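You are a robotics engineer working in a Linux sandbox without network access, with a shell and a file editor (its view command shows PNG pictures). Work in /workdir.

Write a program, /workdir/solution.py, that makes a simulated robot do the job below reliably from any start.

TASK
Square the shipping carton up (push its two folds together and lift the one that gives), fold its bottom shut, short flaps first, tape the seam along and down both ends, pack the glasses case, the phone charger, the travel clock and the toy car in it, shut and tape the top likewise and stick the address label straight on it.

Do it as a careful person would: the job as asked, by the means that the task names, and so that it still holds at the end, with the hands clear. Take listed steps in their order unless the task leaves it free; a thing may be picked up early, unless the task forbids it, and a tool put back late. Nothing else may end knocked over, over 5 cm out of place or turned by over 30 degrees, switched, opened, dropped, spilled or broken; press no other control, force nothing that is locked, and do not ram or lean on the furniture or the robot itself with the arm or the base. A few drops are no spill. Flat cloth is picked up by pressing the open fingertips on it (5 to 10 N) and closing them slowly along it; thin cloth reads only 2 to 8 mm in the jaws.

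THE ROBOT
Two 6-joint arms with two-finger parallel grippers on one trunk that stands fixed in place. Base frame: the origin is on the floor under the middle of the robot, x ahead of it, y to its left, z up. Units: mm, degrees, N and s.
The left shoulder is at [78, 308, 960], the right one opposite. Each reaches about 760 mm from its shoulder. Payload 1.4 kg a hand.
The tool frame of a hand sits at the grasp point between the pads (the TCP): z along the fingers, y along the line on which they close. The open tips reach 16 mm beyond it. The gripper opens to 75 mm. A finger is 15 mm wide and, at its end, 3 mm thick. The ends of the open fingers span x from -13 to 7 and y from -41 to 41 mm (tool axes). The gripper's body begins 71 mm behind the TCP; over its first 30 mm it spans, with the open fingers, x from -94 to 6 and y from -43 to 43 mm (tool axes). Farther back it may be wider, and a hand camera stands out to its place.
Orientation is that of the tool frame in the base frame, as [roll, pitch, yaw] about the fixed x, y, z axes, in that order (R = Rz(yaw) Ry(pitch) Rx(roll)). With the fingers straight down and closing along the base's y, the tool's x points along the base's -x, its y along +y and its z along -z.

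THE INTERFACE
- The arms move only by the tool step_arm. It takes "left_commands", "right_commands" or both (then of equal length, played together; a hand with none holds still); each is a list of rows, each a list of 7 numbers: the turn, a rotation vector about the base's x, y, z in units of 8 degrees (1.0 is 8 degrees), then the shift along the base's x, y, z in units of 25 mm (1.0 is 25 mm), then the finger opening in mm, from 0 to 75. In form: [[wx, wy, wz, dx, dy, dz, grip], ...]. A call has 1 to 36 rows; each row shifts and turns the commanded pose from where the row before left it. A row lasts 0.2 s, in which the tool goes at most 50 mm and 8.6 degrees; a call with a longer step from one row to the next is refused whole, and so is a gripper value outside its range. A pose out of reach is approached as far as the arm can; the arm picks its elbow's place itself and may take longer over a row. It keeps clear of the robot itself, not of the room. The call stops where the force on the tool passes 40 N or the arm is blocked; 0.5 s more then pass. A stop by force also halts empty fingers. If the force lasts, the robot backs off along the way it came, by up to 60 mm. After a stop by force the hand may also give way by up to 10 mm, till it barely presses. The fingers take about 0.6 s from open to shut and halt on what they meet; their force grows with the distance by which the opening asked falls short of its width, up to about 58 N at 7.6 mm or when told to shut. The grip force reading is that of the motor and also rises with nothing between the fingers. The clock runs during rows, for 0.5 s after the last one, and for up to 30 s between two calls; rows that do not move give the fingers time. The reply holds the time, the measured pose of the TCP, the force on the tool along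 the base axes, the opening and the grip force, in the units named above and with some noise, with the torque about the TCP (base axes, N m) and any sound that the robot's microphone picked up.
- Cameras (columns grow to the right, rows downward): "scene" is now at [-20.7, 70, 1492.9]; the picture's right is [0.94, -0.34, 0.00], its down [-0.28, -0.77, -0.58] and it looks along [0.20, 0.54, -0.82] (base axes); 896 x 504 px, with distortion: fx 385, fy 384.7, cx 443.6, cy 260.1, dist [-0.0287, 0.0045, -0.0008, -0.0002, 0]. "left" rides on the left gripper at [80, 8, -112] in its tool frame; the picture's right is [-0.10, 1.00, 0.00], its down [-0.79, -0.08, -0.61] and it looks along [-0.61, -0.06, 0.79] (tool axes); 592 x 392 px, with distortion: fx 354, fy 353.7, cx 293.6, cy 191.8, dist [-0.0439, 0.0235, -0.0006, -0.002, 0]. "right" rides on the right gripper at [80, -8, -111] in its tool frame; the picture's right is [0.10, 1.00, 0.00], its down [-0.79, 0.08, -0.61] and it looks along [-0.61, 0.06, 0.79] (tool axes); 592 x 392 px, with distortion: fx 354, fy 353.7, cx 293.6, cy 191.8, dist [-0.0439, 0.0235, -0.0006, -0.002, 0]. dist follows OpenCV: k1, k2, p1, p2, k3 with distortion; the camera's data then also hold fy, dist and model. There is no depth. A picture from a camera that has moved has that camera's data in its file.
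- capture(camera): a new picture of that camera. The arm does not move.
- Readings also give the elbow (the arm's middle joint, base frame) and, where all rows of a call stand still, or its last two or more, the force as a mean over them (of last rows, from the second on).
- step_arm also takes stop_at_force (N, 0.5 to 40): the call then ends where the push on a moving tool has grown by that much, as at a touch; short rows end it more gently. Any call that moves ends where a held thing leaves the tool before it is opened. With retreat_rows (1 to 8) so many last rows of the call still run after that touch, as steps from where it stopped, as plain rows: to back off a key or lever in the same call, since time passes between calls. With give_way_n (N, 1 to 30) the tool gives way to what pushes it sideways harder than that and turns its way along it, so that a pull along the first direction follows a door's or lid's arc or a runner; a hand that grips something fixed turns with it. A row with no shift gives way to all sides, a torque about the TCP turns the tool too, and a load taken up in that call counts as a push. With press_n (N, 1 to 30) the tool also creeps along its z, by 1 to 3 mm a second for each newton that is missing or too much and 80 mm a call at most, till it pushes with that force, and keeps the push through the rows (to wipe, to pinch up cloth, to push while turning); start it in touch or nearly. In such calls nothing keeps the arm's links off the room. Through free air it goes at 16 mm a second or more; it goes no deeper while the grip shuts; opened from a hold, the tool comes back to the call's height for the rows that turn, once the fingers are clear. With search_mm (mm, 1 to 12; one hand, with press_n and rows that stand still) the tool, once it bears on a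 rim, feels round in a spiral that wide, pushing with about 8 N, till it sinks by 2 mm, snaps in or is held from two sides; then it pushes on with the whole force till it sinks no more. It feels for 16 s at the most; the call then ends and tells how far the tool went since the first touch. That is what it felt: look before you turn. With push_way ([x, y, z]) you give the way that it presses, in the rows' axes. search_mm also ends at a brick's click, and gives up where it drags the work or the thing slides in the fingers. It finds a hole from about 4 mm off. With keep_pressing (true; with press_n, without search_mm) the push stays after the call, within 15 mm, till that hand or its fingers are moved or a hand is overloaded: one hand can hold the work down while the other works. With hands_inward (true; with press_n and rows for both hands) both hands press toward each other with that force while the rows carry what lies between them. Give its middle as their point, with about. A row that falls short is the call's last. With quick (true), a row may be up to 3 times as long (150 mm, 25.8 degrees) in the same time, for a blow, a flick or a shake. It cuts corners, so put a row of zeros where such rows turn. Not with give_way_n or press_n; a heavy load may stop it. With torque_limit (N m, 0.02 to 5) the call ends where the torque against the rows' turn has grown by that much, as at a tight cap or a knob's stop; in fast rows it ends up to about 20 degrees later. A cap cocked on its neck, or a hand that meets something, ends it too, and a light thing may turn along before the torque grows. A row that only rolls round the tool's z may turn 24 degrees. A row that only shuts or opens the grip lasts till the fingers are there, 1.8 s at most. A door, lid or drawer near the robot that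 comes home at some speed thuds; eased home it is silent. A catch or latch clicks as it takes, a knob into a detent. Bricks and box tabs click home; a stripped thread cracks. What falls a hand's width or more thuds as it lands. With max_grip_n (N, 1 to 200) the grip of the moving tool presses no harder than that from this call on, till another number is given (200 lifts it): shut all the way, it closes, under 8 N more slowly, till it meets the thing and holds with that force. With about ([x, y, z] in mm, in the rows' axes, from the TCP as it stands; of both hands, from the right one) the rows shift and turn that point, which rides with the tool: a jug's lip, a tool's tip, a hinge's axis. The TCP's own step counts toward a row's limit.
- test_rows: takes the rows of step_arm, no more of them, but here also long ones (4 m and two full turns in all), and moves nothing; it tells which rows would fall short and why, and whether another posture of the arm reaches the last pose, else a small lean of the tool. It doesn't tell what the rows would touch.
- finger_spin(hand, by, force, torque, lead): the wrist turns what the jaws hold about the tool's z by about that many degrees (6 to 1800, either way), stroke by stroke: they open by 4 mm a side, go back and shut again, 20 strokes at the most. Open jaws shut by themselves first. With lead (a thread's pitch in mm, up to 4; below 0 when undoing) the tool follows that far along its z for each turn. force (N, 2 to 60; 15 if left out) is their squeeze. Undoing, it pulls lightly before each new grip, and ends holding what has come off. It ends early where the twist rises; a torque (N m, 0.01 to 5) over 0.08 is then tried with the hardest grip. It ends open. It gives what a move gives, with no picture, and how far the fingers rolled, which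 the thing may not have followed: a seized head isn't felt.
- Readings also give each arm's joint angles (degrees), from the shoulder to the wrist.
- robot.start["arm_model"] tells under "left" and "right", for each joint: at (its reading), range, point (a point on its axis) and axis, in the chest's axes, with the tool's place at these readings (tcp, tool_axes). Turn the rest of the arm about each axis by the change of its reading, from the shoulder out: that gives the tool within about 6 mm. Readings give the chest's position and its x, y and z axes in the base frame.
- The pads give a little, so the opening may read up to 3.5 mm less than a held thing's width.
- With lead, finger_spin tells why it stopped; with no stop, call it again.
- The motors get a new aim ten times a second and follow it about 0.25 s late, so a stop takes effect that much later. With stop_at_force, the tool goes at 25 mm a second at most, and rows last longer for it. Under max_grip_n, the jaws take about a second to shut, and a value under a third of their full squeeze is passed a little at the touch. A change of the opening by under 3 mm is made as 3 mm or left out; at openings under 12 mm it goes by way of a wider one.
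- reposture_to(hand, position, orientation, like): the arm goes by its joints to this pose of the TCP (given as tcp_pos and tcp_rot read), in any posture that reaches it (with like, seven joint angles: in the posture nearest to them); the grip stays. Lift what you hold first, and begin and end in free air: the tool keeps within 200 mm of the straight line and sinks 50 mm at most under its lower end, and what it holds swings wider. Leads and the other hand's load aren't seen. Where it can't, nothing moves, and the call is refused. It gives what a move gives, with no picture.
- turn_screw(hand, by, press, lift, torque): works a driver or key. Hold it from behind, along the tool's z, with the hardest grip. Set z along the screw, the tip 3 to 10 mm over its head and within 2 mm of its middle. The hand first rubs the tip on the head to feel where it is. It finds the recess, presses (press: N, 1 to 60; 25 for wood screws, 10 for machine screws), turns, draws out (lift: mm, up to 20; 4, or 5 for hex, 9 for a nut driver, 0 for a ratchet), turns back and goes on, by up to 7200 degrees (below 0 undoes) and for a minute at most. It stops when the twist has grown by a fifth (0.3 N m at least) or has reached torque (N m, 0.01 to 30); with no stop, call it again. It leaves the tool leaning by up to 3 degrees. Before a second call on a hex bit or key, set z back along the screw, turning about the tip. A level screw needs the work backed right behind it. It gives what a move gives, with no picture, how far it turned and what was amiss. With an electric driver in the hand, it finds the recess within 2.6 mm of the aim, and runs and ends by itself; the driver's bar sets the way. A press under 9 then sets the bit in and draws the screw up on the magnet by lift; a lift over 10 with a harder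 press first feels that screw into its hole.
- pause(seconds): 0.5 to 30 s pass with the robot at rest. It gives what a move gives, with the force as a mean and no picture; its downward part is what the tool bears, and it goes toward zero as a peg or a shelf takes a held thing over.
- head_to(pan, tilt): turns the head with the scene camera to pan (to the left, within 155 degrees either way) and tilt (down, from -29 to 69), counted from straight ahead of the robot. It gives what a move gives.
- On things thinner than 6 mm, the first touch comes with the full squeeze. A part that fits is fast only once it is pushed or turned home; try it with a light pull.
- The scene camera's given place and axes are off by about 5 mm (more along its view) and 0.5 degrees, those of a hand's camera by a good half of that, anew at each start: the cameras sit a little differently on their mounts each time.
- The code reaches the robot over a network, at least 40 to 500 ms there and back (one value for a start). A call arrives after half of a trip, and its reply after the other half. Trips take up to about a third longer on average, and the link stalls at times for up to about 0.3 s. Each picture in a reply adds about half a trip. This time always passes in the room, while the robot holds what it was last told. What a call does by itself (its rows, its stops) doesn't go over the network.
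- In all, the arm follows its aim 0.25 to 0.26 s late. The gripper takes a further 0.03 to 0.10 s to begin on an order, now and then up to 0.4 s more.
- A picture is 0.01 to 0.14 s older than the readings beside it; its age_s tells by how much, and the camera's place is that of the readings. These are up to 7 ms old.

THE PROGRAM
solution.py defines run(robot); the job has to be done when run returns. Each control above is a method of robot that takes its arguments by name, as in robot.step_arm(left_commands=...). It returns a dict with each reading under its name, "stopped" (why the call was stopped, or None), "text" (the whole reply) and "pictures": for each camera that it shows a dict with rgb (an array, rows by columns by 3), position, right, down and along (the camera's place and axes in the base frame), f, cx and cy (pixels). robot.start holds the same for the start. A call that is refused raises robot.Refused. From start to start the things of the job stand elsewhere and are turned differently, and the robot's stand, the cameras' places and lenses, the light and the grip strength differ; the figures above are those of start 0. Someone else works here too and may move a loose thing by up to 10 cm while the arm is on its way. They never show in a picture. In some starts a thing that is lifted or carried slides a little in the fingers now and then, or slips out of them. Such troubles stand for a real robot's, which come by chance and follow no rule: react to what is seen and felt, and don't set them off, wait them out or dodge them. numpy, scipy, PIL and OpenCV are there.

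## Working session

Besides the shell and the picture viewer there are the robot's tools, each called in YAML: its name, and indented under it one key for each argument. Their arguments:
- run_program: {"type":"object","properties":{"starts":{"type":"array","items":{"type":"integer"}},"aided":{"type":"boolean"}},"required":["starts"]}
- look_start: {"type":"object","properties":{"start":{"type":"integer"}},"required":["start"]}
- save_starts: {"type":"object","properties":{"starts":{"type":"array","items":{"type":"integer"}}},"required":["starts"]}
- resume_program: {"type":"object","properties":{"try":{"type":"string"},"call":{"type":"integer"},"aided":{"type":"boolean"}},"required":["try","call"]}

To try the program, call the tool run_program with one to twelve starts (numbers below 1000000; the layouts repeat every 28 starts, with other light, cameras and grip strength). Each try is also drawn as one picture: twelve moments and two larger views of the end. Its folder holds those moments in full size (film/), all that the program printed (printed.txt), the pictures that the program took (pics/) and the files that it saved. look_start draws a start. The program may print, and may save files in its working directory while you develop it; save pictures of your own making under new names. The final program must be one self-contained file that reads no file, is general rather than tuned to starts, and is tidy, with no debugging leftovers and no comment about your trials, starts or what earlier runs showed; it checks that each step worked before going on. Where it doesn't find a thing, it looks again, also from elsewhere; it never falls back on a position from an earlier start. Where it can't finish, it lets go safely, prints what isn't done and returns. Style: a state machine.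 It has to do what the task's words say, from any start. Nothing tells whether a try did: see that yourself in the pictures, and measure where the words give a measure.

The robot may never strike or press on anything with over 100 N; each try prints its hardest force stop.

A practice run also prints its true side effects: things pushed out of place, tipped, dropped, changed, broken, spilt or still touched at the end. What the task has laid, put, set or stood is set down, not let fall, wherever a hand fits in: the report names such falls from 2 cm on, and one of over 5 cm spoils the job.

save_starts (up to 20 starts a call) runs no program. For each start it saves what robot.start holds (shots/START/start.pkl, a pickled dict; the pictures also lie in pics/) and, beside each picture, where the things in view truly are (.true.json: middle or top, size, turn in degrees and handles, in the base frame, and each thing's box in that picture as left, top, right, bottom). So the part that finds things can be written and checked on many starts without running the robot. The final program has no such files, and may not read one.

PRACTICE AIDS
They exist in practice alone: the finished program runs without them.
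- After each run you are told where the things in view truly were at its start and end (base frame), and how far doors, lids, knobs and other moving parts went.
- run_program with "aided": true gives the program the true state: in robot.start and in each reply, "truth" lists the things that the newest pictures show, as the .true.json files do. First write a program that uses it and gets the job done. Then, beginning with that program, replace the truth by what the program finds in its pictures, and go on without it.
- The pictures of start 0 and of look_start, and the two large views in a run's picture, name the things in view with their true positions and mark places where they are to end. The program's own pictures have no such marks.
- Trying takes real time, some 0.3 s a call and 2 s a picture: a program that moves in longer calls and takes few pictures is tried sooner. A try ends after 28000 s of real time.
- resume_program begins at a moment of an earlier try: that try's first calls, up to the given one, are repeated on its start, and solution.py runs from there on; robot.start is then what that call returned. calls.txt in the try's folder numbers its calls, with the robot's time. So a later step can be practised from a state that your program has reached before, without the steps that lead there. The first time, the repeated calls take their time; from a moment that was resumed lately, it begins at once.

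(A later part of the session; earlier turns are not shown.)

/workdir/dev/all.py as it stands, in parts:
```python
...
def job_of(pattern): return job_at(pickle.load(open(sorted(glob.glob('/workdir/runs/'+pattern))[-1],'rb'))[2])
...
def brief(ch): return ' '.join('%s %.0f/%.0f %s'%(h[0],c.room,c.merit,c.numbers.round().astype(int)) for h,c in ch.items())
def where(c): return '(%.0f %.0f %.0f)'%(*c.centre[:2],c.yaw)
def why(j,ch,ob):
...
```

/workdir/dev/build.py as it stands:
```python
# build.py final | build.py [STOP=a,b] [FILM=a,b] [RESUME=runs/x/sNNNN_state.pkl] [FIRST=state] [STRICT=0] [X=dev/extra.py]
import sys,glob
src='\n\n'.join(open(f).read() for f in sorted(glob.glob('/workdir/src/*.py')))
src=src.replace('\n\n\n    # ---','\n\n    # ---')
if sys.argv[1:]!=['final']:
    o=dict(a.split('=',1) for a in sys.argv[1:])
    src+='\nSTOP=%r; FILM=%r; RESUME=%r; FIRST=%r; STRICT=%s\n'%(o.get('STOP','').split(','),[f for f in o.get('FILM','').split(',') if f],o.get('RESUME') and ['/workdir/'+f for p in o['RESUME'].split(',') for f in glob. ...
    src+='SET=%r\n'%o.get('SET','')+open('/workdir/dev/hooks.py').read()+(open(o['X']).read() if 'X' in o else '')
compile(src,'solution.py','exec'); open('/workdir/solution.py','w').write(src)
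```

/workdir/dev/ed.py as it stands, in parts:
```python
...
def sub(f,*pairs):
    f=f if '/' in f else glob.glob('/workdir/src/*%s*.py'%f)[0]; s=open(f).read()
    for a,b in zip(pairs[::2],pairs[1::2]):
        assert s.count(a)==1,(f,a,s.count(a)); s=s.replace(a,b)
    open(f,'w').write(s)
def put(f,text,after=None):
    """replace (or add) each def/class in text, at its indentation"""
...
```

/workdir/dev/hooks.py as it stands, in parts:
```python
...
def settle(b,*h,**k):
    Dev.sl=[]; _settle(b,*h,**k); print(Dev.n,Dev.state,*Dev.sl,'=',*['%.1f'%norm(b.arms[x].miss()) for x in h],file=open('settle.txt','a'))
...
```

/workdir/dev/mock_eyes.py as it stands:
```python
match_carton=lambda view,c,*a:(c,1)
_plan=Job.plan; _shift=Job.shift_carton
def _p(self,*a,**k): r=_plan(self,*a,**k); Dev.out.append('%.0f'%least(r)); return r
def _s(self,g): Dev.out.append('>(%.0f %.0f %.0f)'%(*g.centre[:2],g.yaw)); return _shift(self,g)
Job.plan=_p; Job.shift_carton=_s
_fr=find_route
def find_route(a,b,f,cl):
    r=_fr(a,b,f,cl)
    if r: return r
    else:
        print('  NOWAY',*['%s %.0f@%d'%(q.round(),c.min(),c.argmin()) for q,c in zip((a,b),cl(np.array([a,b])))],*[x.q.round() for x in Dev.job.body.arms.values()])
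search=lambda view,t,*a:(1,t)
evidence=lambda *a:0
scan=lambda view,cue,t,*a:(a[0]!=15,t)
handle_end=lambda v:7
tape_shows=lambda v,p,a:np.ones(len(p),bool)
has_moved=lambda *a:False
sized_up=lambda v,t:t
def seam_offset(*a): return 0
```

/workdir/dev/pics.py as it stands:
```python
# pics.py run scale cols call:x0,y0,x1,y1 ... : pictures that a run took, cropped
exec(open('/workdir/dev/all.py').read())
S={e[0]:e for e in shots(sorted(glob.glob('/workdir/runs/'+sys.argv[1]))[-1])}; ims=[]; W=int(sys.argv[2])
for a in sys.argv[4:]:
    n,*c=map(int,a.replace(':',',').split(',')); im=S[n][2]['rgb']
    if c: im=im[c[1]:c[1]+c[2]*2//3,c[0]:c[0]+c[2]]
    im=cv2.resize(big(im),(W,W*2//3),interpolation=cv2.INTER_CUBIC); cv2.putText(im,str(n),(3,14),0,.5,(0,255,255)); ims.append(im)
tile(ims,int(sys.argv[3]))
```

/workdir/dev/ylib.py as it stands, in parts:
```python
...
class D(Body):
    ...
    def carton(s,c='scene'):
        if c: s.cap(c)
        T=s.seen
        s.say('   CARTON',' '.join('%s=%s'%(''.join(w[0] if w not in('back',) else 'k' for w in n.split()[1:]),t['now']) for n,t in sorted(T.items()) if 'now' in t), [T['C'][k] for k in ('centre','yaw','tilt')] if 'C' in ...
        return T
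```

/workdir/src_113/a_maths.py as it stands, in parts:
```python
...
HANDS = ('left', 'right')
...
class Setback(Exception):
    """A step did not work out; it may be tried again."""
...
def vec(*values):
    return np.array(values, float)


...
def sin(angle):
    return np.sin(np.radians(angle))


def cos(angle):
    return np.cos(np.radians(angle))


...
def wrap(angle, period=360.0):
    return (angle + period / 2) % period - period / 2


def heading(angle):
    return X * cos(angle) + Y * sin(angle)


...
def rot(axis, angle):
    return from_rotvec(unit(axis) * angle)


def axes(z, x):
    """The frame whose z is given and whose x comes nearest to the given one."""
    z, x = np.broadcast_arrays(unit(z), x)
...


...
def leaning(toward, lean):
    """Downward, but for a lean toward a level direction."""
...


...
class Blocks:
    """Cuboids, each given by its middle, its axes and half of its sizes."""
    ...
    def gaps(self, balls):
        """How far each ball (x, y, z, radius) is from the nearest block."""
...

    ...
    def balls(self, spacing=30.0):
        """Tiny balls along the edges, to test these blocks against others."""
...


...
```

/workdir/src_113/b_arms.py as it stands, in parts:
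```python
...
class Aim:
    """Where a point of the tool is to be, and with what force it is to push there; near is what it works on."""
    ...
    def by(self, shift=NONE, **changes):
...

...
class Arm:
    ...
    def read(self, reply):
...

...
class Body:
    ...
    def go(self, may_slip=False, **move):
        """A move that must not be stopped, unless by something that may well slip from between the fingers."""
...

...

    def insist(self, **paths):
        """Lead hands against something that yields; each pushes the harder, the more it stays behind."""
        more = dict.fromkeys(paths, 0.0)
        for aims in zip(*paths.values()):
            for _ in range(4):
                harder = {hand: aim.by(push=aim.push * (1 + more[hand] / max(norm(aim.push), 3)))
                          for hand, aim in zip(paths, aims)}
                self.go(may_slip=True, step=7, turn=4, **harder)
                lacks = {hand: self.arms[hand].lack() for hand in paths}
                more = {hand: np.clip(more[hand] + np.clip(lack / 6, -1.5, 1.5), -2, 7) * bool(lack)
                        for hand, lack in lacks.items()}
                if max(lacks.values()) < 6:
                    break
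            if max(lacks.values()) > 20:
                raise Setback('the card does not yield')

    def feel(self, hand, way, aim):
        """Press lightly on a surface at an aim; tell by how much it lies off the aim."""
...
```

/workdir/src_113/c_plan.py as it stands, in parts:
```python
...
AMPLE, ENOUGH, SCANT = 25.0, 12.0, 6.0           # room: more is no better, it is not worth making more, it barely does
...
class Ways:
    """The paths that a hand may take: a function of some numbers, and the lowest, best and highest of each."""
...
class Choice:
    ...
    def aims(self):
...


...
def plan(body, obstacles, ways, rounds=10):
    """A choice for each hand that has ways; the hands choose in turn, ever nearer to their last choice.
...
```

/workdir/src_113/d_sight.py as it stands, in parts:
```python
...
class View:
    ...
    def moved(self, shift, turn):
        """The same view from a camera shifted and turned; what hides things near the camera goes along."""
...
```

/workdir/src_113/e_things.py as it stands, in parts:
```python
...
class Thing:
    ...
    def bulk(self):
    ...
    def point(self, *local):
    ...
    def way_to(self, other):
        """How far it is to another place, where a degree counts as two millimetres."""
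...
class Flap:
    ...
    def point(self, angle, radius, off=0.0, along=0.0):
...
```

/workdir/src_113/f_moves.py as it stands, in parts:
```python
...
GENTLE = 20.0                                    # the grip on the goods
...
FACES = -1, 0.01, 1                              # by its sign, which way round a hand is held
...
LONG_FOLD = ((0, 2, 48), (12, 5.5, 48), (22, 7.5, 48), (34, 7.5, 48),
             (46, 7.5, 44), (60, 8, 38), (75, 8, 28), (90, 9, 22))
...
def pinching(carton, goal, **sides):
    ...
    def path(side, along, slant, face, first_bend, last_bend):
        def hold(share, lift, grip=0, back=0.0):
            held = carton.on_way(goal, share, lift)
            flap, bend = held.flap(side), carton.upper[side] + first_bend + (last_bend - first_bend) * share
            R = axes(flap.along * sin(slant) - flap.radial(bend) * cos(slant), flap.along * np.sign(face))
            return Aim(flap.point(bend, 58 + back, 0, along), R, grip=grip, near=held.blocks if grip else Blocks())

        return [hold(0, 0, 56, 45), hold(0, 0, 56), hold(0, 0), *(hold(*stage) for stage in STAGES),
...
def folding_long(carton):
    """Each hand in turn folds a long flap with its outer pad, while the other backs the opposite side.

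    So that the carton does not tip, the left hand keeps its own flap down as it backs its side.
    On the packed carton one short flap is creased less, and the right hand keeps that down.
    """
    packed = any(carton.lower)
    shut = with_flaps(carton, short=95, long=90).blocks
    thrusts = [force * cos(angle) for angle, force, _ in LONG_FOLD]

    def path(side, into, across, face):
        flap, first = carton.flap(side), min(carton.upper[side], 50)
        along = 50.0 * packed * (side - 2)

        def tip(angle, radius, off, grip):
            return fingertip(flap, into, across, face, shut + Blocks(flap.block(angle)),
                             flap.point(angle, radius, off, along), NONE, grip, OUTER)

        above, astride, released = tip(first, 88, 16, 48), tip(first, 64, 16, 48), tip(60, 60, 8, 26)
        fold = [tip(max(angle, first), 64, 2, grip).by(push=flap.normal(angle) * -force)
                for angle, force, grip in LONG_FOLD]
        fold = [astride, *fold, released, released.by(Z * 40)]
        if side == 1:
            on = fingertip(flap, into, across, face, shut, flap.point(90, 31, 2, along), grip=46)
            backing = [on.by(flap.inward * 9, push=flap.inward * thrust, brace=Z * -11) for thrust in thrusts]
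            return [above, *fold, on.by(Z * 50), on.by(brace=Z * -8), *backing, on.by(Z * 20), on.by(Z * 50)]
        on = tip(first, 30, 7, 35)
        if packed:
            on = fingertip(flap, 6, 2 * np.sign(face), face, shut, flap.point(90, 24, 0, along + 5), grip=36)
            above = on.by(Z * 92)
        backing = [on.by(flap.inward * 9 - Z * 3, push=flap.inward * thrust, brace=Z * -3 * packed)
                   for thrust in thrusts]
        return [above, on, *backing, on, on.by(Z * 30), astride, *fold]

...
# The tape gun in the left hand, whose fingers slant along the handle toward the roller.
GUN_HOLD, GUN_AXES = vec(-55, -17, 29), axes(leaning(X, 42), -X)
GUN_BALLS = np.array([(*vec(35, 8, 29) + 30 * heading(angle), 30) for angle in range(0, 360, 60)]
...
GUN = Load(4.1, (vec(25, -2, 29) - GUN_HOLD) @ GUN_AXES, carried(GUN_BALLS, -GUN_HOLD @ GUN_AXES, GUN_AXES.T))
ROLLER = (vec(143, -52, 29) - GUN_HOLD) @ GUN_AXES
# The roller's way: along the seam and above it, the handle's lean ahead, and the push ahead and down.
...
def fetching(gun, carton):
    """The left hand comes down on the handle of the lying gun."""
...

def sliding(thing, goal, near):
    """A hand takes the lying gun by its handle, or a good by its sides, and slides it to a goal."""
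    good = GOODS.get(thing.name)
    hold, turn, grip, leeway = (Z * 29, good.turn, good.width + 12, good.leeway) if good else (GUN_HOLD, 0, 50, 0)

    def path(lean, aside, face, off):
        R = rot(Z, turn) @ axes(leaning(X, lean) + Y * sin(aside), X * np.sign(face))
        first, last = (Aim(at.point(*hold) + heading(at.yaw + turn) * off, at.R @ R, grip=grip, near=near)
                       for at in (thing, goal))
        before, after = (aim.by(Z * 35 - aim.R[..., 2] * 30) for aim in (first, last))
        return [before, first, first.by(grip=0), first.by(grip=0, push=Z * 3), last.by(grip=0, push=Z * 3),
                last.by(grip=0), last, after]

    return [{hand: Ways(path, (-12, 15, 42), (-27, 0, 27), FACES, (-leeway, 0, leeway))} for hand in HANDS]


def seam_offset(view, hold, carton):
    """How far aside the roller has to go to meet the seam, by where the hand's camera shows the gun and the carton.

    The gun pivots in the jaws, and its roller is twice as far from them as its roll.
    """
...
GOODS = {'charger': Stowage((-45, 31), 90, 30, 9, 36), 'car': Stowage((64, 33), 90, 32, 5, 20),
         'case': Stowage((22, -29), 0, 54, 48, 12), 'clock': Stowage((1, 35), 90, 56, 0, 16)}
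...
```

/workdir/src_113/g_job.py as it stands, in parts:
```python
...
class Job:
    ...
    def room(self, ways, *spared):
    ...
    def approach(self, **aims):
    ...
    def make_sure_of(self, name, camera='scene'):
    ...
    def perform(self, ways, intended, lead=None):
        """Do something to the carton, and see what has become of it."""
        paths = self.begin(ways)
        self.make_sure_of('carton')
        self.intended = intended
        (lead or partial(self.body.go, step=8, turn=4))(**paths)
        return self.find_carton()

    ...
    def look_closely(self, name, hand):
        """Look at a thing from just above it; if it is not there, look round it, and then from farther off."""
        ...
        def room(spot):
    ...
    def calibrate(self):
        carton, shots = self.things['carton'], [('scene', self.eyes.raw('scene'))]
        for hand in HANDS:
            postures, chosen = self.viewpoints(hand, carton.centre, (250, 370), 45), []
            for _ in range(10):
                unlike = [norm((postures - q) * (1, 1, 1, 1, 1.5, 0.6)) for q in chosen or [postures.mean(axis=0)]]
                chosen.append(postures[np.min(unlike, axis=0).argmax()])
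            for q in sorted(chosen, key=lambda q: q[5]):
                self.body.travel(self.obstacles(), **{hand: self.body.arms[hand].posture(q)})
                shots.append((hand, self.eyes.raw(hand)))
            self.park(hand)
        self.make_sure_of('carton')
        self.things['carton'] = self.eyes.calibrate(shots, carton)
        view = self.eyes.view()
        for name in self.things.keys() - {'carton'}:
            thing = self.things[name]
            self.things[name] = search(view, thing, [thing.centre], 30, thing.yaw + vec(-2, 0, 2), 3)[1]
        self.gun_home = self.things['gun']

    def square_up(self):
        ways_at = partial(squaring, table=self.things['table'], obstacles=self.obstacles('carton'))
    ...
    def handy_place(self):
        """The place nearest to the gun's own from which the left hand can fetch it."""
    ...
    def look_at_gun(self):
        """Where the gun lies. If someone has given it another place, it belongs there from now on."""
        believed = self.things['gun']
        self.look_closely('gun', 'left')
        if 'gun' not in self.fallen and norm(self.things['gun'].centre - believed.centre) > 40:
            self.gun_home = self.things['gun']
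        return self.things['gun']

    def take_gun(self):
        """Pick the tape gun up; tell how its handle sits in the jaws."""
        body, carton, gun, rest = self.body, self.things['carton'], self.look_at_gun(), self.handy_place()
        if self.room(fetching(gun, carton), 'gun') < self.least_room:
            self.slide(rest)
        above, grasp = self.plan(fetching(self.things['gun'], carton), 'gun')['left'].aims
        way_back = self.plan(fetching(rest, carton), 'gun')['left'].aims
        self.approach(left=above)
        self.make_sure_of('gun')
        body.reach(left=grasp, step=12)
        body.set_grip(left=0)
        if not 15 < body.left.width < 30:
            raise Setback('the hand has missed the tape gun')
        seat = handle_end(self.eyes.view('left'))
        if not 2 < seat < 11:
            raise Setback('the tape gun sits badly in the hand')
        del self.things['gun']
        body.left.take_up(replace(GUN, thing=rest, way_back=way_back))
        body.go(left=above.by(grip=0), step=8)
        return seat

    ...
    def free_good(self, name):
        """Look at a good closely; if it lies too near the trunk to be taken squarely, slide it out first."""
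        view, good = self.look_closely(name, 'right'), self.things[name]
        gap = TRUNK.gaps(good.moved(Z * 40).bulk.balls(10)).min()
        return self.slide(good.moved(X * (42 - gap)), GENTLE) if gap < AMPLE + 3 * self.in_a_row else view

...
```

```bash
cd /workdir && sed -n '/^class Aim/,/^class Arm/p' src/b_arms.py | grep -v '^$'; grep -n "SLACK =\|LASH =\|STIFFNESS =" src/*.py; for s in "114 135" "117 95" "119 97" "119 671"; do set -- $s; echo "--- $s"; n=$(grep -n "^== recover $2 " runs/113_start$1/log.txt | cut -d: -f1); sed -n "$((n-9)),$((n+9))p" runs/113_start$1/log.txt | grep -v "restate\| reco \| back "| cut -c1-200; done
```

```text
class Aim:
    """Where a point of the tool is to be, and with what force it is to push there; near is what it works on."""
    point: np.ndarray
    R: np.ndarray
    at: np.ndarray = field(default_factory=NONE.copy)
    push: np.ndarray = field(default_factory=NONE.copy)
    grip: float = None
    near: Blocks = field(default_factory=Blocks)
    brace: np.ndarray = field(default_factory=NONE.copy)             # a further push that the work does not yield to
    @property
    def tcp(self):
        return self.point - times(self.R, self.at)
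    @property
    def wrench(self):
        return wrench_of(self.push + self.brace, times(self.R, self.at))
    def by(self, shift=NONE, **changes):
        return replace(self, point=self.point + shift, **changes)
    def holding(self, blocks):
        """Balls along the edges of what the tool takes here, in its axes."""
        return carried(blocks.balls(15), -self.tcp @ self.R, self.R.T)
@dataclass
class Load:
    """What a hand carries, in the tool's axes; the thing as it lay, and the aims above and at that place."""
    weight: float = 0.0
    centre: np.ndarray = field(default_factory=NONE.copy)
    balls: np.ndarray = field(default_factory=lambda: np.zeros((0, 4)))
    thing: object = None
    way_back: tuple = ()
    def wrench(self, R):
        return wrench_of(Z * self.weight, R @ self.centre)
class Arm:
src/b_arms.py:6:STIFFNESS = vec(80, 80, 80, 10, 10, 10)          # N m per radian
src/b_arms.py:7:SLACK = vec(0.2, 0.7, 0.45, 0.3, 0.4, 0.33)      # friction holds each joint back by so much
src/b_arms.py:8:LASH = vec(0.17, 0.05, 0, 0.03, 0.05, 0)         # each link trails its motor by so much
--- 114 135
129 insi l 1,-3,4 p0 w64 r -2,5,1 p0 w64 lbf=120 rbf=121 rw=87 C=366,169,866/-72/90
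130 insi l -1,-2,0 p0 w74 r -3,2,-1 p0 w74 lbf=98 rbf=98 rw=87 C=366,168,866/-72/90
131 insi l 0,0,1 p0 w74 r -2,0,-1 p0 w74 lbf=98 rbf=98 rw=87 C=366,168,866/-72/90
  seen 133 (442 187 -70.9) S c90 [89  0 89  0] -> (443 183 -72.7) S c88 [86  0 94  0] 0.92 err [ 3. -6.  1.] -0.7 lbf=98
  seen 133 (442 187 -70.9) S c89 [0 0 0 0] -> (443 183 -72.9) S c89 [0 0 0 0] 0.62 err [ 3. -6.  1.] -0.9 lbf=98
== fold_long_flaps 133 t 382.4 cpu 145.3
  plan l 9/5 [35 40  0] r 25/24 [42 21  0]
  >> 135 left hand out of reach, approached as far as the arm can: row 5 (row 5: the arm can't take that pose from this posture; short by 24.0 mm and 7.0 degrees)
SETBACK the arm was stopped (out of reach) ['fold_long_flaps', 'make_room', 'shift_carton', 'perform', 'begin', 'approach', 'travel', 'follow', 'go']
== recover 135 t 415.2 cpu 240.8
  seen 143 (443 183 -72.7) S c90 [86  0 94  0] -> (443 183 -72.8) S c88 [86  0 94  0] 0.91 err [ 3. -6.  1.] -0.8 lbf=98
== fold_long_flaps 143 t 424.2 cpu 241.5
  plan l 21/16 [58 39  0] r 25/23 [33 15  0]
153 perf l 2,-3,5 p0 w74 r 1,-1,4 p0 w74 lbf=94 rbf=95 rw=87 C=481,8,866/-30/90
--- 117 95
86 squa l 1,-1,2 p0 w0 lw=86 rw=86 C=453,87,742/-104/0
  seen 89 (451 65 -104.5) L c78 [0 0 0 0] -> (466 78 -104.7) L c87 [0 0 0 0] 0.89 err [13. -6. -0.] -0.7 
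  seen 89 (436 7 -104.5) L c2 [0 0 0 0] -> (449 8 -104.3) L c2 [0 0 0 0] 0.24 err [14. -6. -0.] -0.3 
== tip_over 89 t 176.9 cpu 14.5
  plan r 21/12 [ -9  55   0 -14   2]
  >> 95 stopped in row 14 (right hand): the held thing left the tool; the commanded pose is now the measured one
95 perf r 0,0,0 p0 w7 rw=86 C=446,91,747/-104/4
SETBACK the arm was stopped (stopped in row 14 (right hand): the held thing left the tool; the commanded pose is now the measured one) ['tip_over', 'perform', 'go']
== recover 95 t 191.7 cpu 16.1
  seen 104 (466 78 -104.7) S c90 [0 0 0 0] -> (418 70 -104.5) S c88 [0 0 0 0] 0.31 err [-103.    3.  125.] -0.5 
  seen 104 (466 78 -104.7) L c87 [0 0 0 0] -> (460 79 -105.0) L c86 [0 0 0 0] 0.86 err [14. -6. -0.] -1.0 
== tip_over 104 t 205.9 cpu 17.4
  plan r 20/11 [-29  54   0 -14   1]
--- 119 97
89 squa l 3,-1,4 p0 w0 lw=67
  seen 92 (568 229 -112.4) L c78 [0 0 0 0] -> (578 220 -115.4) L c66 [0 0 0 0] 0.78 err [17. -3. -0.] -0.4 
  seen 92 (545 174 -112.4) L c2 [0 0 0 0] -> (559 179 -115.4) L c2 [0 0 0 0] 0.23 err [18. -3. -0.] -0.4 
== tip_over 92 t 202.3 cpu 45.2
  plan l 24/19 [ -7 -11   0 -14  -7]
  >> 97 stopped in row 14 (left hand): the held thing left the tool; the commanded pose is now the measured one
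97 perf l 0,0,0 p0 w7 rw=66 C=569,256,748/-115/5
SETBACK the arm was stopped (stopped in row 14 (left hand): the held thing left the tool; the commanded pose is now the measured one) ['tip_over', 'make_room', 'shift_carton', 'perform', 'go']
== recover 97 t 243.7 cpu 84.7
  seen 105 (463 176 -60.3) L c66 [0 0 0 0] -> (494 122 -70.0) L c53 [0 0 0 0] 0.20  
  seen 105 (578 220 -115.4) L c66 [0 0 0 0] -> (597 238 -108.2) L c89 [0 0 0 0] 0.19  
  seen 105 (463 176 -60.3) L c66 [0 0 0 0] -> (368 282 -71.4) L c76 [0 0 0 0] 0.36  
  seen 105 (578 220 -115.4) L c66 [0 0 0 0] -> (429 302 -159.4) L c61 [0 0 0 0] 0.92  
== tip_over 105 t 254.3 cpu 89.9
--- 119 671
  >> 661 heard: rip, snap, rip, snap
662 tape l 3,-1,3 p0 w22 r -1,0,-9 p0 w0  C=615,202,792/-40/90 R[-148   -2   20] b41 y1
667 put_ l 2,0,3 p0 w22  C=615,202,792/-40/90
668 put_ l 0,0,2 p0 w60  C=615,202,792/-40/90
  seen 670 (581 137 -39.9) S c90 [90 90 90 90] -> (582 138 -40.5) S c90 [90 90 90 90] 0.99 err [17. -5.  1.] -0.5 
  seen 670 (581 137 -39.9) S c90 [90 90 90 90] -> (582 138 -40.5) S c90 [90 90 90 90] 0.99 err [17. -5.  1.] -0.5 
  tape #####################
  tape ######..
SETBACK the tape has not stuck all the way ['tape', 'check_tape']
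== recover 671 t 1750.4 cpu 677.0
  seen 679 (582 138 -40.5) S c90 [90 90 90 90] -> (582 138 -40.4) S c90 [90 90 90 90] 0.99 err [17. -5.  1.] -0.4 
== tape 679 t 1757.9 cpu 677.2
  plan l 25/25 [  1   1 438 279]
  found 685 gun 0.76 [2.7 2.3] -0
  plan l 25/25 [ 0 60]
```

```bash
cd /workdir && for r in runs/10[59]_* runs/113_*; do grep -q "^== smooth" $r/log.txt && (echo -n "${r#runs/}: "; grep " perf " $r/log.txt | tail -1 | grep -o "[a-z][a-z]f=[0-9]*" | tr '\n' ' '; echo -n "| "); done; echo; grep -n "def truth" -A10 dev/hooks.py | cut -c1-240
cat > /tmp/e.py <<'EOF'
exec(open('/workdir/dev/ed.py').read())
sub('b_arms','''the work does not yield to
''','''the work does not yield to
    exact: bool = False                                              # whether the tool has to be right there
''',
'''    def insist(self, **paths):''','''    def lead(self, **paths):
        """Lead hands up to the work, let them take hold and go on. Card that gives seems to slip from the jaws."""
        for begin, end in ((0, 1), (1, 2), (2, None)):
            parts = {hand: path[begin:end] for hand, path in paths.items()}
            self.go(may_slip=begin == 1, step=8, turn=4, rest=2 * (begin == 1), **parts)

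    def insist(self, **paths):''',
'''                raise Setback('the card does not yield')
''','''                raise Setback('the card does not yield')
            self.settle(*(hand for hand, aim in zip(paths, aims) if aim.exact), tolerance=2)
''')
sub('g_job','''(lead or partial(self.body.go, step=8, turn=4))(**paths)''','''(lead or self.body.lead)(**paths)''')
sub('f_moves','''            return Aim(flap.point(bend, 58 + back, 0, along), R, grip=grip, near=held.blocks if grip else Blocks())
''','''            if grip:
                return Aim(flap.point(carton.upper[side], 58 + back, 0, along), R, grip=grip, near=held.blocks)
            return Aim(flap.point(bend, 58, 0, along), R, grip=0)
''',
'''    thrusts = [force * cos(angle) for angle, force, _ in LONG_FOLD]

    def path(side, into, across, face):
        flap, first = carton.flap(side), min(carton.upper[side], 50)
''','''
    def stages(side):
        creased = carton.upper[side] > 33
        return [(angle, max(0, angle - 50) / 5 if creased else force, grip) for angle, force, grip in LONG_FOLD]

    def path(side, into, across, face):
        flap, first = carton.flap(side), min(carton.upper[side], 50)
        thrusts = [force * cos(angle) for angle, force, _ in stages(4 - side)]
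''',
'''                for angle, force, grip in LONG_FOLD]
        fold = [astride, *fold, released, released.by(Z * 40)]''','''                for angle, force, grip in stages(side)]
        fold = [astride.by(exact=True), *fold, released, released.by(Z * 40)]''')
EOF
python3 /tmp/e.py; sed -n 1,40p dev/mock.py | cut -c1-200
```

```text
105_start100: | 105_start101: | 105_start90: | 105_start92: | 105_start93: | 105_start94: | 105_start95: | 105_start96: | 105_start98: | 105_start99: | 109_start102: | 109_start104: | 109_start105: | 109_start107: | 109_start108: | 109_start109: | 109_start110: | 109_start111: | 109_start113: | 113_start114: | 113_start115: | 113_start116: | 113_start117: | 113_start119: | 113_start120: | 113_start121: | 113_start122: rtf=96 | 113_start123: | 
26:def truth():
27-    T={n:t for n,t in Dev.T.items() if Dev.tn[n]==Dev.n}
28-    return ' '.join('%s=%.0f'%(''.join('k' if w=='back' else w[0] for w in n.split()[1:]),t['now']) for n,t in sorted(T.items()) if 'now' in t and abs(t['now'])>2.5 and abs(t['now']-90.5)>1.5 and n not in('C back wall','C left wall')[:1+
29-def moved(n,t,last={}):
30-    m=norm(last.get(n,NONE)-t['centre'])>1; last[n]=vec(*t['centre']); return m
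31-def gun_error(T):
32-    a=Dev.job.body.left; t=T.get('red tape gun')
33-    if not t or a.load.weight<3: return ''
34-    g=t; C=T.get('C'); w=heading(g['yaw']-90)*sin(g['tilt'])+Z*cos(g['tilt']); u=rot(w,-10.4)@-unit(vec(*g['handles'][0])-g['centre'])
35-    if not C or g['tilt']<60: return ''
36-    u=heading(g['yaw'])*math.sqrt(1-u[2]**2)+Z*u[2]; side=heading(g['yaw']-90); v0=cross(side,u); b=np.degrees(np.arcsin(np.clip(cos(g['tilt'])/v0[2],-1,1))); w=side*cos(b)+v0*sin(b)
# dry run of solution.py from a layout, on a robot that simply follows its rows: mock.py layouts [first state]
import sys,pickle,os,glob,time,traceback
exec(compile(open('/workdir/solution.py').read(),'solution.py','exec'))
class Mock:
    class Refused(Exception): pass
    def __init__(s): s.start=pickle.load(open('/workdir/shots/27/start.pkl','rb')); s.S=dict(s.start,text='',stopped=None); s.t=0
    def step_arm(s,**k):
        for h in HANDS:
            rows=k.get(h+'_commands')
            if rows is None: continue
            assert 1<=len(rows)<=36; n=len(rows)
            for r in rows: assert len(r)==7 and 0<=r[6]<=75 and norm(vec(*r[3:6]))*25<=50 and norm(vec(*r[:3]))*8<=8.6,r
            a=Dev.job.body.arms[h]; q=a.joints(a.aim); p,R=a.nominal.pose(q+a.lag)
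            if joint_room(q)<0: print('  !! joint limit',h,q,[f.name for f in traceback.extract_stack()[1:-3]])
            s.S[h+'_tcp_pos']=p; s.S[h+'_tcp_rot']=Rotation.from_matrix(R).as_euler('xyz',degrees=True); s.S[h+'_width']=max(r[6],22*(r[6]<1 and h=='left') if 'tape' in Dev.state else list(GOODS.value
        s.t+=n*.2+.8; return dict(s.S)
    def capture(s,camera): return {'text':'','pictures':{camera:s.start['pictures'][camera]}}
    def __getattr__(s,n): return lambda **k: dict(s.S)
exec(open('/workdir/dev/mock_eyes.py').read())
Dev.state=''; Dev.log=open('/tmp/mock.log','w')
for n in ([int(f[-6:-4]) for f in sorted(glob.glob('/workdir/runs/layout*.pkl'))] if sys.argv[1]=='all' else map(int,sys.argv[1].split(','))):
    j=Dev.job=Job(Mock()); j.things={k:(Carton if k=='carton' else Thing)(k,*t) for k,t in pickle.load(open('/workdir/runs/layout%02d.pkl'%n,'rb')).items()}
    j.park(); j.eyes.calibrated=True; j.gun_home=j.things['gun']; state=j.square_up; out=Dev.out=[]; t=time.time(); say('#### layout',n)
    try:
        while state and state.__name__ not in STOP and len(out)<150: out.append('|'+''.join(w[0] for w in state.__name__.split('_'))); say('==',state.__name__); Dev.state=state.__name__; pickle.dump(f
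    except Exception as e: out.append('SETBACK %s %s'%(e,[f.name for f in traceback.extract_tb(e.__traceback__)][1:]))
    print(n,' '.join(out),'sim %.0f cpu %.0f'%(j.robot.t,time.time()-t),flush=True)
```

```bash
cd /workdir; python3 dev/build.py RESUME='113_start125/s0090*' STOP=fold_short_flaps STRICT=6
```

```text
(no output)
```

resume_program:
  try: "113_start125"
  call: 90
  aided: true

```text
start 125: the program ran to its end; ended at 296 s after 21 calls; force stops 0; side effects: none; picture: runs/115_start125/film.png
truly, at the start (base frame, mm): glasses case middle [209.0, -406.0, 762.0], turned 87.0 degrees; shipping carton inside top [389.0, 117.0, 818.0], turned -126.0 degrees; phone charger middle [293.0, -491.0, 758.0], turned 81.0 degrees; travel clock middle [303.0, -416.0, 772.0], turned 90.0 degrees; toy car middle [309.0, -338.0, 763.0], turned 88.0 degrees; address label middle [490.0, -402.0, 815.0], turned -94.0 degrees; shipping carton back bottom flap middle [265.0, 22.0, 751.0], turned to 0.0 degrees (shut 90.0, open 0.0); shipping carton back wall middle [337.0, -30.0, 751.0], turned to 178.0 degrees (shut 90.0, open 0.0); shipping carton right wall middle [316.0, -59.0, 744.0], turned to 2.0 degrees (shut 90.0, open 0.0); shipping carton front bottom flap middle [354.0, 143.0, 742.0], turned to 0.0 degrees (shut 90.0, open 0.0); shipping carton left bottom flap middle [378.0, 170.0, 748.0], turned to 0.0 degrees (shut 90.0, open 0.0); shipping carton back top flap middle [409.0, -82.0, 751.0], turned to 0.0 degrees (shut 90.0, open 0.0); shipping carton right top flap middle [385.0, -108.0, 744.0], turned to -0.0 degrees (shut 90.0, open 0.0); shipping carton left wall middle [446.0, 119.0, 748.0], turned to 2.0 degrees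 (shut 90.0, open 0.0); lost property tray middle [255.0, -410.0, 747.0], turned 85.0 degrees; shipping carton front top flap middle [497.0, 39.0, 742.0], turned to 0.0 degrees (shut 90.0, open 0.0)
truly, at the end (base frame, mm): shipping carton middle [357.0, 87.0, 866.0], turned -56.0 degrees; glasses case middle [209.0, -406.0, 762.0], turned 87.0 degrees; shipping carton inside top [421.0, 130.0, 911.0], turned -56.0 degrees; phone charger middle [293.0, -491.0, 758.0], turned 81.0 degrees; travel clock middle [303.0, -416.0, 772.0], turned 90.0 degrees; toy car middle [309.0, -338.0, 763.0], turned 88.0 degrees; address label middle [490.0, -402.0, 815.0], turned -94.0 degrees; shipping carton left bottom flap middle [366.0, 211.0, 951.0], turned to 0.2 degrees (shut 90.0, open 0.0); shipping carton front bottom flap middle [357.0, 87.0, 955.0], turned to 0.0 degrees (shut 90.0, open 0.0); shipping carton back bottom flap middle [497.0, 148.0, 955.0], turned to 1.5 degrees (shut 90.0, open 0.0)
truly, parts that move: shipping carton back bottom flap turns from 90 (shut) to 0 (open) degrees: 0 at the start, -9.5 to 1.5 on the way, 1.5 at the end; shipping carton back wall turns from 90 (shut) to 0 (open) degrees: 178 at the start, 45 to 178 on the way, 100.3 at the end; shipping carton right wall turns from 90 (shut) to 0 (open) degrees: 2 at the start, 2 to 135 on the way, 79.7 at the end; shipping carton front bottom flap turns from 90 (shut) to 0 (open) degrees: 0 at the start, 0 to 0 on the way, 0 at the end; shipping carton left bottom flap turns from 90 (shut) to 0 (open) degrees: 0 at the start, 0 to 0.2 on the way, 0.2 at the end; shipping carton back top flap turns from 90 (shut) to 0 (open) degrees: 0 at the start, 0 to 0 on the way, 0 at the end; shipping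 carton right top flap turns from 90 (shut) to 0 (open) degrees: -0 at the start, -0 to -0 on the way, -0 at the end; shipping carton left wall turns from 90 (shut) to 0 (open) degrees: 2 at the start, 2 to 135 on the way, 79.7 at the end
```

```bash
cd /workdir && grep -v restate runs/115_start125/log.txt | cut -c1-170; python3 dev/build.py RESUME='113_start124/s0180*' STOP=tape STRICT=6
```

```text
resumed 90 tip_over 1.9
== tip_over 90 t 0 cpu 0.4
  plan r 13/6 [ 14  30   0  -8 -14]
96 lead r -2,3,3 p0 w56 rw=85 C=466,104,742/-105/0
97 lead r 0,3,3 p0 w3 kbf=-5 rw=85 C=467,105,743/-105/1
98 lead r 0,1,2 p0 w40 rw=85 C=428,113,742/-56/0
  seen 102 (421 110 -57.0) L c85 [0 0 0 0] -> (431 115 -55.2) L c85 [0 0 0 0] 0.92 err [-0.  7. -0.] 0.8 
  seen 102 (460 105 -105.3) L c85 [0 0 0 0] -> (491 153 -114.5) L c68 [0 0 0 0] 0.21 err [75. 65. -0.] -58.5 
  plan l 21/14 [ 29 -37   0 -14   4]
106 lead l -1,-1,-1 p0 w56 rw=85 C=428,113,742/-56/0
107 lead l 0,0,2 p0 w3 kbf=-10 rw=84 C=422,112,745/-55/3
109 lead l 0,-1,-3 p0 w40 rw=80 C=357,87,866/-56/90
  seen 111 (431 115 -55.2) S c90 [0 0 0 0] -> (427 125 -54.9) S c80 [0 0 0 0] 0.79 err [1. 6. 1.] 1.1 
  seen 111 (431 115 -55.2) L c85 [0 0 0 0] -> (454 167 -52.0) L c90 [0 0 0 0] 0.43 err [  97.   80. -124.] 4.0 
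== stop fold_short_flaps 111 295.7
```

resume_program:
  try: "113_start124"
  call: 180
  aided: true

```text
start 124: the program ran to its end; ended at 488 s after 32 calls; force stops 0; side effects: none; picture: runs/116_start124/film.png
truly, at the start (base frame, mm): glasses case middle [432.0, -372.0, 762.0], turned -94.0 degrees; shipping carton inside top [429.0, 78.0, 818.0], turned -117.0 degrees; phone charger middle [350.0, -285.0, 758.0], turned -100.0 degrees; travel clock middle [339.0, -360.0, 772.0], turned -91.0 degrees; toy car middle [330.0, -437.0, 763.0], turned -93.0 degrees; address label middle [554.0, -431.0, 815.0], turned -96.0 degrees; shipping carton back bottom flap middle [321.0, -35.0, 751.0], turned to 0.0 degrees (shut 90.0, open 0.0); shipping carton right bottom flap middle [309.0, -68.0, 744.0], turned to -0.0 degrees (shut 90.0, open 0.0); shipping carton front bottom flap middle [390.0, 98.0, 742.0], turned to 0.0 degrees (shut 90.0, open 0.0); shipping carton left bottom flap middle [410.0, 128.0, 748.0], turned to 0.0 degrees (shut 90.0, open 0.0); shipping carton back wall middle [400.0, -76.0, 751.0], turned to 178.0 degrees (shut 90.0, open 0.0); shipping carton right wall middle [384.0, -107.0, 744.0], turned to 2.0 degrees (shut 90.0, open 0.0); lost property tray middle [386.0, -367.0, 747.0], turned -96.0 degrees; shipping carton left wall middle [485.0, 89.0, 748.0], turned to 2.0 degrees (shut 90.0, open 0.0); shipping carton right top flap middle [460.0, -146.0, 744.0], turned to -0.0 degrees (shut 90.0, open 0.0); shipping carton back top flap middle [479.0, -117.0, 751.0], turned to 0.0 degrees (shut 90.0, open 0.0)
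truly, at the end (base frame, mm): shipping carton middle [449.0, 12.0, 866.0], turned -46.0 degrees; glasses case middle [432.0, -372.0, 762.0], turned -94.0 degrees; phone charger middle [350.0, -285.0, 758.0], turned -100.0 degrees; travel clock middle [339.0, -360.0, 772.0], turned -91.0 degrees; toy car middle [330.0, -437.0, 763.0], turned -93.0 degrees; address label middle [554.0, -431.0, 815.0], turned -96.0 degrees; shipping carton left bottom flap middle [454.0, 114.0, 913.0], turned to 89.6 degrees (shut 90.0, open 0.0)
truly, parts that move: shipping carton back bottom flap turns from 90 (shut) to 0 (open) degrees: 0 at the start, 0 to 90.3 on the way, 53.3 at the end; shipping carton right bottom flap turns from 90 (shut) to 0 (open) degrees: -0 at the start, -0 to 94.1 on the way, 90 at the end; shipping carton front bottom flap turns from 90 (shut) to 0 (open) degrees: 0 at the start, -2.5 to 90.3 on the way, 45.8 at the end; shipping carton left bottom flap turns from 90 (shut) to 0 (open) degrees: 0 at the start, 0 to 93.8 on the way, 89.6 at the end; shipping carton back wall turns from 90 (shut) to 0 (open) degrees: 178 at the start, 92.5 to 178 on the way, 92.6 at the end; shipping carton right wall turns from 90 (shut) to 0 (open) degrees: 2 at the start, 2 to 87.4 on the way, 87.4 at the end; shipping carton left wall turns from 90 (shut) to 0 (open) degrees: 2 at the start, 2 to 87.5 on the way, 87.4 at the end; shipping carton right top flap turns from 90 (shut) to 0 (open) degrees: -0 at the start, -0 to -0 on the way, -0 at the end
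```

```bash
cd /workdir; grep "insi" runs/116_start124/log.txt | cut -c1-110 | awk 'NR%2==1'; for r in 091_start49 094_start63 095_start68 095_start76 105_start94; do echo "-- $r"; n=$(grep -n "SETBACK.*left hand.*left the tool.*'tape'" runs/$r/log.txt | head -1 | cut -d: -f1); sed -n "$((n-1)),$((n+45))p" runs/$r/log.txt | grep "found\|SETBACK\|handle\|heard: th" | cut -c1-100 | head -9; done; grep -n "'gun'" src/e_things.py src/d_sight.py | cut -c1-200; grep -n "TAPE_ROLL" -B1 -A3 src/e_things.py | head -30; grep -n "def stances" -A8 src/e_things.py
```

```text
186 insi l -4,0,0 p0 w48 r 0,0,-1 p0 w35 kbf=53 C=450,13,866/-46/90
190 insi l 2,1,1 p0 w48 r -1,0,-2 p0 w35 kbf=53 C=450,13,866/-46/90
192 insi l 2,1,1 p0 w48 r -1,0,-2 p0 w35 kbf=53 C=450,13,866/-46/90
194 insi l 2,0,-1 p2 w38 r 0,0,-1 p1 w35 kbf=65 C=451,13,866/-46/90
196 insi l 1,2,3 p8 w22 r 0,0,-1 p0 w35  C=450,13,866/-46/90
198 insi l 2,-1,0 p0 w25 r -1,-1,-4 p0 w35 kbf=53 C=451,14,866/-46/90
200 insi l -4,1,2 p0 w47 r 0,1,-1 p0 w48  C=451,14,866/-46/90
202 insi l -3,2,2 p6 w47 r 3,5,4 p4 w49 fbf=13 ftf=4 C=448,12,866/-46/90
204 insi l -4,2,1 p6 w47 r 2,4,4 p6 w48 fbf=32 ftf=4 C=448,12,866/-46/90
206 insi l -2,3,1 p3 w47 r 3,6,2 p6 w38 fbf=58 ftf=3 C=449,12,866/-46/90
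208 insi l -3,4,0 p0 w47 r 2,5,-4 p7 w21 ftf=5 C=447,10,866/-46/90
210 insi l 2,1,2 p0 w47 r -1,1,-1 p0 w24 kbf=53 fbf=46 C=449,12,866/-46/90
-- 091_start49
SETBACK the arm was stopped (stopped in row 20 (left hand): the held thing left the tool; the comman
  found 511 gun 0.37 [  3.2 -23.7] -24
  found 511 gun 0.75 [ 11.1 -40.6] 6
  found 514 gun 0.81 [-0.8  3. ] 0
  handle 5.5
  handle 5.4
  found 570 gun 0.69 [-3.   2.4] 0
-- 094_start63
SETBACK the arm was stopped (stopped in row 9 (left hand): the held thing left the tool; the command
  found 427 gun 0.49 [ 0.1 -6.4] 12
SETBACK the hand has missed the tape gun ['tape', 'take_gun']
  found 445 gun 0.40 [1.5 0.6] -6
  found 445 gun 0.47 [60.  31.1] -140
  found 447 gun 0.82 [20.7 29.7] -73
  found 451 gun 0.67 [-4.8  6.1] 1
  found 458 gun 0.61 [-5.9 -3. ] -1
  handle 8.2
-- 095_start68
SETBACK the arm was stopped (stopped in row 7 (left hand): the held thing left the tool; the command
  found 595 gun 0.49 [ 1.6 23.9] -1
  found 595 gun 0.77 [ 8.9 48.4] -42
  found 598 gun 0.84 [-7. -0.] -1
  handle 7.0
  handle 7.2
-- 095_start76
SETBACK the arm was stopped (stopped in row 7 (left hand): the held thing left the tool; the command
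  found 221 gun 0.47 [12.1 21.4] -8
  found 221 gun 0.66 [11.1 21.2] -9
  found 227 gun 0.75 [ 1.2 -4.7] -1
  handle 7.0
  handle 7.1
-- 105_start94
SETBACK the arm was stopped (stopped in row 19 (left hand): the held thing left the tool; the comman
  found 282 gun 0.22 [-16.5 -17.4] -2
  found 282 gun 0.68 [-36.1 -17.3] -4
  found 284 gun 0.78 [0.7 0.7] 0
  handle 6.5
  handle 6.6
src/e_things.py:14:    'gun': Blocks(upright((-90, -17, 29), (125, 20, 30))) + TAPE_ROLL,
src/e_things.py:26:    'gun': SHAPES['gun'] + Blocks(upright((115, -30, 29), (82, 70, 58)), upright((35, -5, 29), (130, 90, 58))),
src/e_things.py:31:        'label': whiteness, 'gun': brownness, 'case': leather, 'charger': whiteness, 'clock': tealness, 'car': redness}
src/e_things.py:275:    find(Thing('gun', NONE), blobs(view, redness(view), 790, 110, 3), 56, range(0, 360, 8), 8)
5-LEAFLET_LEAN = 33.0
6:TAPE_ROLL = Blocks(*(upright((35, 8, 29), (108, 21.5, 50), yaw) for yaw in np.arange(0, 180, 22.5)))
7-
8-SHAPES = {
9-    'table': Blocks(upright((0, 0, -1), (1200, 820, 2))),
--
13-    'label': Blocks(upright((0, 0, 74.5), (76, 114, 1))),
14:    'gun': Blocks(upright((-90, -17, 29), (125, 20, 30))) + TAPE_ROLL,
15-    'case': rounded((0, 0, 22), vec(145, 54, 36), 9),
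16-    'charger': Blocks(upright((0, 0, 31), (30, 42, 2))),
17-    'clock': rounded((0, 0, 32), vec(56, 28, 56), 5),
53:    def stances(self):
54-        """The ways in which the thing may have come to rest."""
55-        stances = (replace(self, toppled=toppled) for toppled in (False, True))
56-        return [stance for stance in stances if not stance.toppled or stance.shape in SHAPES]
57-
58-    @property
59-    def blocks(self):
60-        return SHAPES[self.shape].placed(self.centre, self.R)
61-
```

```bash
cd /workdir && python3 dev/pics.py 113_start118 700 2 302 298:200,150,200
```

```text
(no output)
```

View /tmp/m.png

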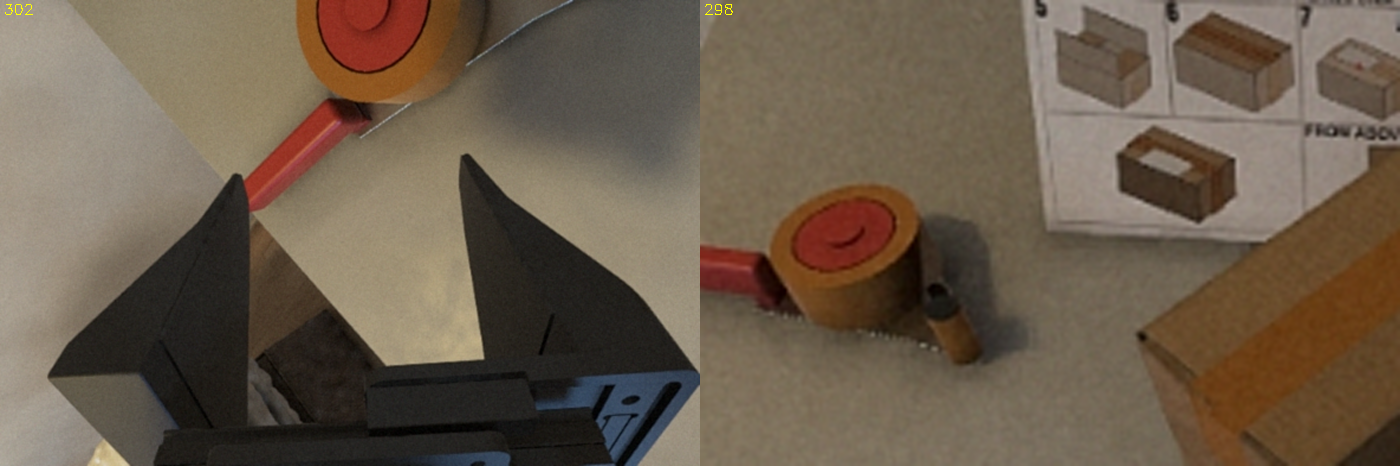

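```bash
cd /workdir && sed -n 36,92p src/e_things.py | grep -v '^$'; grep -n "def wrap" -A3 src/a_maths.py
```

```text
@dataclass
class Thing:
    """A rigid thing on the table."""
    name: str
    centre: np.ndarray
    yaw: float = 0.0
    toppled: bool = field(default=False, kw_only=True)
    @cached_property
    def R(self):
        return rot(Z, self.yaw)
    @property
    def shape(self):
        return 'toppled ' * self.toppled + self.name
    @property
    def stances(self):
        """The ways in which the thing may have come to rest."""
        stances = (replace(self, toppled=toppled) for toppled in (False, True))
        return [stance for stance in stances if not stance.toppled or stance.shape in SHAPES]
    @property
    def blocks(self):
        return SHAPES[self.shape].placed(self.centre, self.R)
    @property
    def bulk(self):
        return BULK[self.name].placed(self.centre, self.R) if self.name in BULK else self.blocks
    @property
    def middle(self):
        outline = self.blocks.balls(10)[:, :3]
        return (outline.min(axis=0) + outline.max(axis=0)) / 2
    @property
    def place(self):
        return vec(*self.centre[:2], self.yaw)
    def at(self, place):
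        return replace(self, centre=on_table(place), yaw=place[2])
    def point(self, *local):
        return self.centre + self.R @ local
    def way_to(self, other):
        """How far it is to another place, where a degree counts as two millimetres."""
        return math.hypot(norm(other.centre - self.centre), 2 * wrap(other.yaw - self.yaw))
    def moved(self, shift, turn=0.0):
        return replace(self, centre=self.centre + shift, yaw=self.yaw + turn)
@dataclass
class Flap:
    """The hinge of a flap: its middle, the ways along it, into the carton and up the open flap, and its length."""
    hinge: np.ndarray
64:def wrap(angle, period=360.0):
65-    return (angle + period / 2) % period - period / 2
66-
67-
```

```bash
cd /workdir && cat > /tmp/e.py <<'EOF'
exec(open('/workdir/dev/ed.py').read())
put('f_moves','''
def sliding(thing, goal, near):
    """A hand takes a good by its sides, or the lying gun by its handle or else its roller, and slides it to a goal."""
    def ways(hand, hold, turns, grip, leeway=0, most_lean=42, room=AMPLE):
        def path(lean, aside, face, off, turn):
            R = rot(Z, turn) @ axes(leaning(X, lean) + Y * sin(aside), X * np.sign(face))
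            first, last = (Aim(at.point(*hold) + heading(at.yaw + turn) * off, at.R @ R, grip=grip, near=near)
                           for at in (thing, goal))
            before, after = (aim.by(Z * 35 - aim.R[..., 2] * 30) for aim in (first, last))
            return [before, first, first.by(grip=0), first.by(grip=0, push=Z * 3), last.by(grip=0, push=Z * 3),
                    last.by(grip=0), last, after]

        return {hand: Ways(path, (-12, 15, most_lean), (-27, 0, 27), FACES, (-leeway, 0, leeway), turns, room=room)}

    good = GOODS.get(thing.name)
    if good:
        return [ways(hand, Z * 29, [good.turn] * 3, good.width + 12, good.leeway) for hand in HANDS]
    return [*(ways(hand, GUN_HOLD, (0, 0, 0), 50) for hand in HANDS),
            ways('left', GUN_NOSE + Z * 8, (100, 150, 200), 60, most_lean=65, room=SCANT)]
''')
sub('f_moves','''GUN_HOLD, GUN_AXES = vec(-55, -17, 29), axes''','''GUN_HOLD, GUN_NOSE, GUN_AXES = vec(-55, -17, 29), vec(143, -52, 29), axes''',
'ROLLER = (vec(143, -52, 29) - GUN_HOLD)','ROLLER = (GUN_NOSE - GUN_HOLD)')
put('g_job','''
    def slide(self, name, goals, force=200):
        """Slide the gun or a good to the first of some goals that a hand can take it to, and look at it there."""
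        beside = self.things.keys() & {'carton', 'tray', *GOODS} - {name}
        ways_to = partial(sliding, self.things[name], near=sum((self.things[other].bulk for other in beside), Blocks()))
        goal = next((goal for goal in goals if self.room(ways_to(goal), name, *beside) >= self.least_room), goals[0])
        (hand, choice), = self.plan(ways_to(goal), name, *beside).items()
        self.approach(**{hand: choice.aims[0]})
        self.make_sure_of(name, hand if name in GOODS else 'scene')
        self.body.go(step=6, turn=3, max_grip_n=force, **{hand: choice.aims[1:]})
        self.things[name] = goal
        return self.look_closely(name, hand if name in GOODS else 'left')

    def slide_gun(self, goal):
        """Slide the gun to a goal, or part of the way."""
        gun, obstacles = self.things['gun'], self.obstacles('gun')
        stops = [gun.moved((goal.centre - gun.centre) * shift, wrap(goal.yaw - gun.yaw) * turn)
                 for shift, turn in itertools.product((1, 0.7, 0.4), (0.5, 0))]
        self.slide('gun', [goal, *(stop for stop in stops if obstacles.gaps(stop.bulk.balls()).min() > SCANT)])

    def tidy_gun(self):
        self.look_at_gun()
        for _ in range(3):
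            if self.things['gun'].way_to(self.gun_home) > 30:
                self.slide_gun(self.gun_home)
        if self.things['gun'].way_to(self.gun_home) > 35:
            raise Setback('the tape gun is not in its place')
        self.gun_back = True
''')
sub('g_job','''        body, carton, gun, rest = self.body, self.things['carton'], self.look_at_gun(), self.handy_place()
        if self.room(fetching(gun, carton), 'gun') < self.least_room:
            self.slide(rest)
''','''        self.look_at_gun()
        body, carton, rest = self.body, self.things['carton'], self.handy_place()
        for _ in range(3):
            if self.room(fetching(self.things['gun'], carton), 'gun') < self.least_room:
                self.slide_gun(rest)
''','''        """Where the gun lies. If someone''','''        """See where the gun lies. If someone''','''            self.gun_home = self.things['gun']
        return self.things['gun']
''','''            self.gun_home = self.things['gun']
''',
'self.slide(good.moved(X * (42 - gap)), GENTLE)','self.slide(name, [good.moved(X * (42 - gap))], GENTLE)')
EOF
python3 /tmp/e.py; cat > /tmp/t3.py <<'EOF'
exec(open('/workdir/dev/all.py').read())
j=job_of('113_start118/s0310*'); gun=j.things['gun']; goal=j.handy_place(); print(where(gun),where(goal),where(j.things['carton']))
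for shift,turn in [(1,1)]+list(itertools.product((1,.7,.4),(.5,0))):
    s=gun.moved((goal.centre-gun.centre)*shift,wrap(goal.yaw-gun.yaw)*turn); ob=j.obstacles('gun','carton')
    ch=plan(j.body,ob,sliding(gun,s,j.things['carton'].bulk)); print(shift,turn,'%.0f'%j.obstacles('gun').gaps(s.bulk.balls()).min(),brief(ch),why(j,ch,ob))
EOF
python3 /tmp/t3.py
```

```text
(821 406 251) (587 302 3) (556 -9 -53)
1 1 49 l -84/-84 [ 32 -26  -1   0 108] l[ 32 -26  -1   0 108] -84:lo2@7 -34:hi5@7
1 0.5 68 l -10/-15 [ 41  -7   0   0 111] l[ 41  -7   0   0 111] -10:near26@4 -9:lo2@1
1 0 29 l 6/3 [ 43  -7   0   0 137] l[ 43  -7   0   0 137] 8:lo2@1
0.7 0.5 37 l -39/-39 [ 54 -23   0   0 138] l[ 54 -23   0   0 138] -39:lo2@7 -0:hi5@7
0.7 0 77 l 6/3 [ 43  -7   0   0 137] l[ 43  -7   0   0 137] 8:lo2@1
0.4 0.5 1 l -54/-54 [ 32 -26  -1   0 108] l[ 32 -26  -1   0 108] -54:lo2@1
0.4 0 51 l 6/3 [ 43  -7   0   0 137] l[ 43  -7   0   0 137] 8:lo2@1
```

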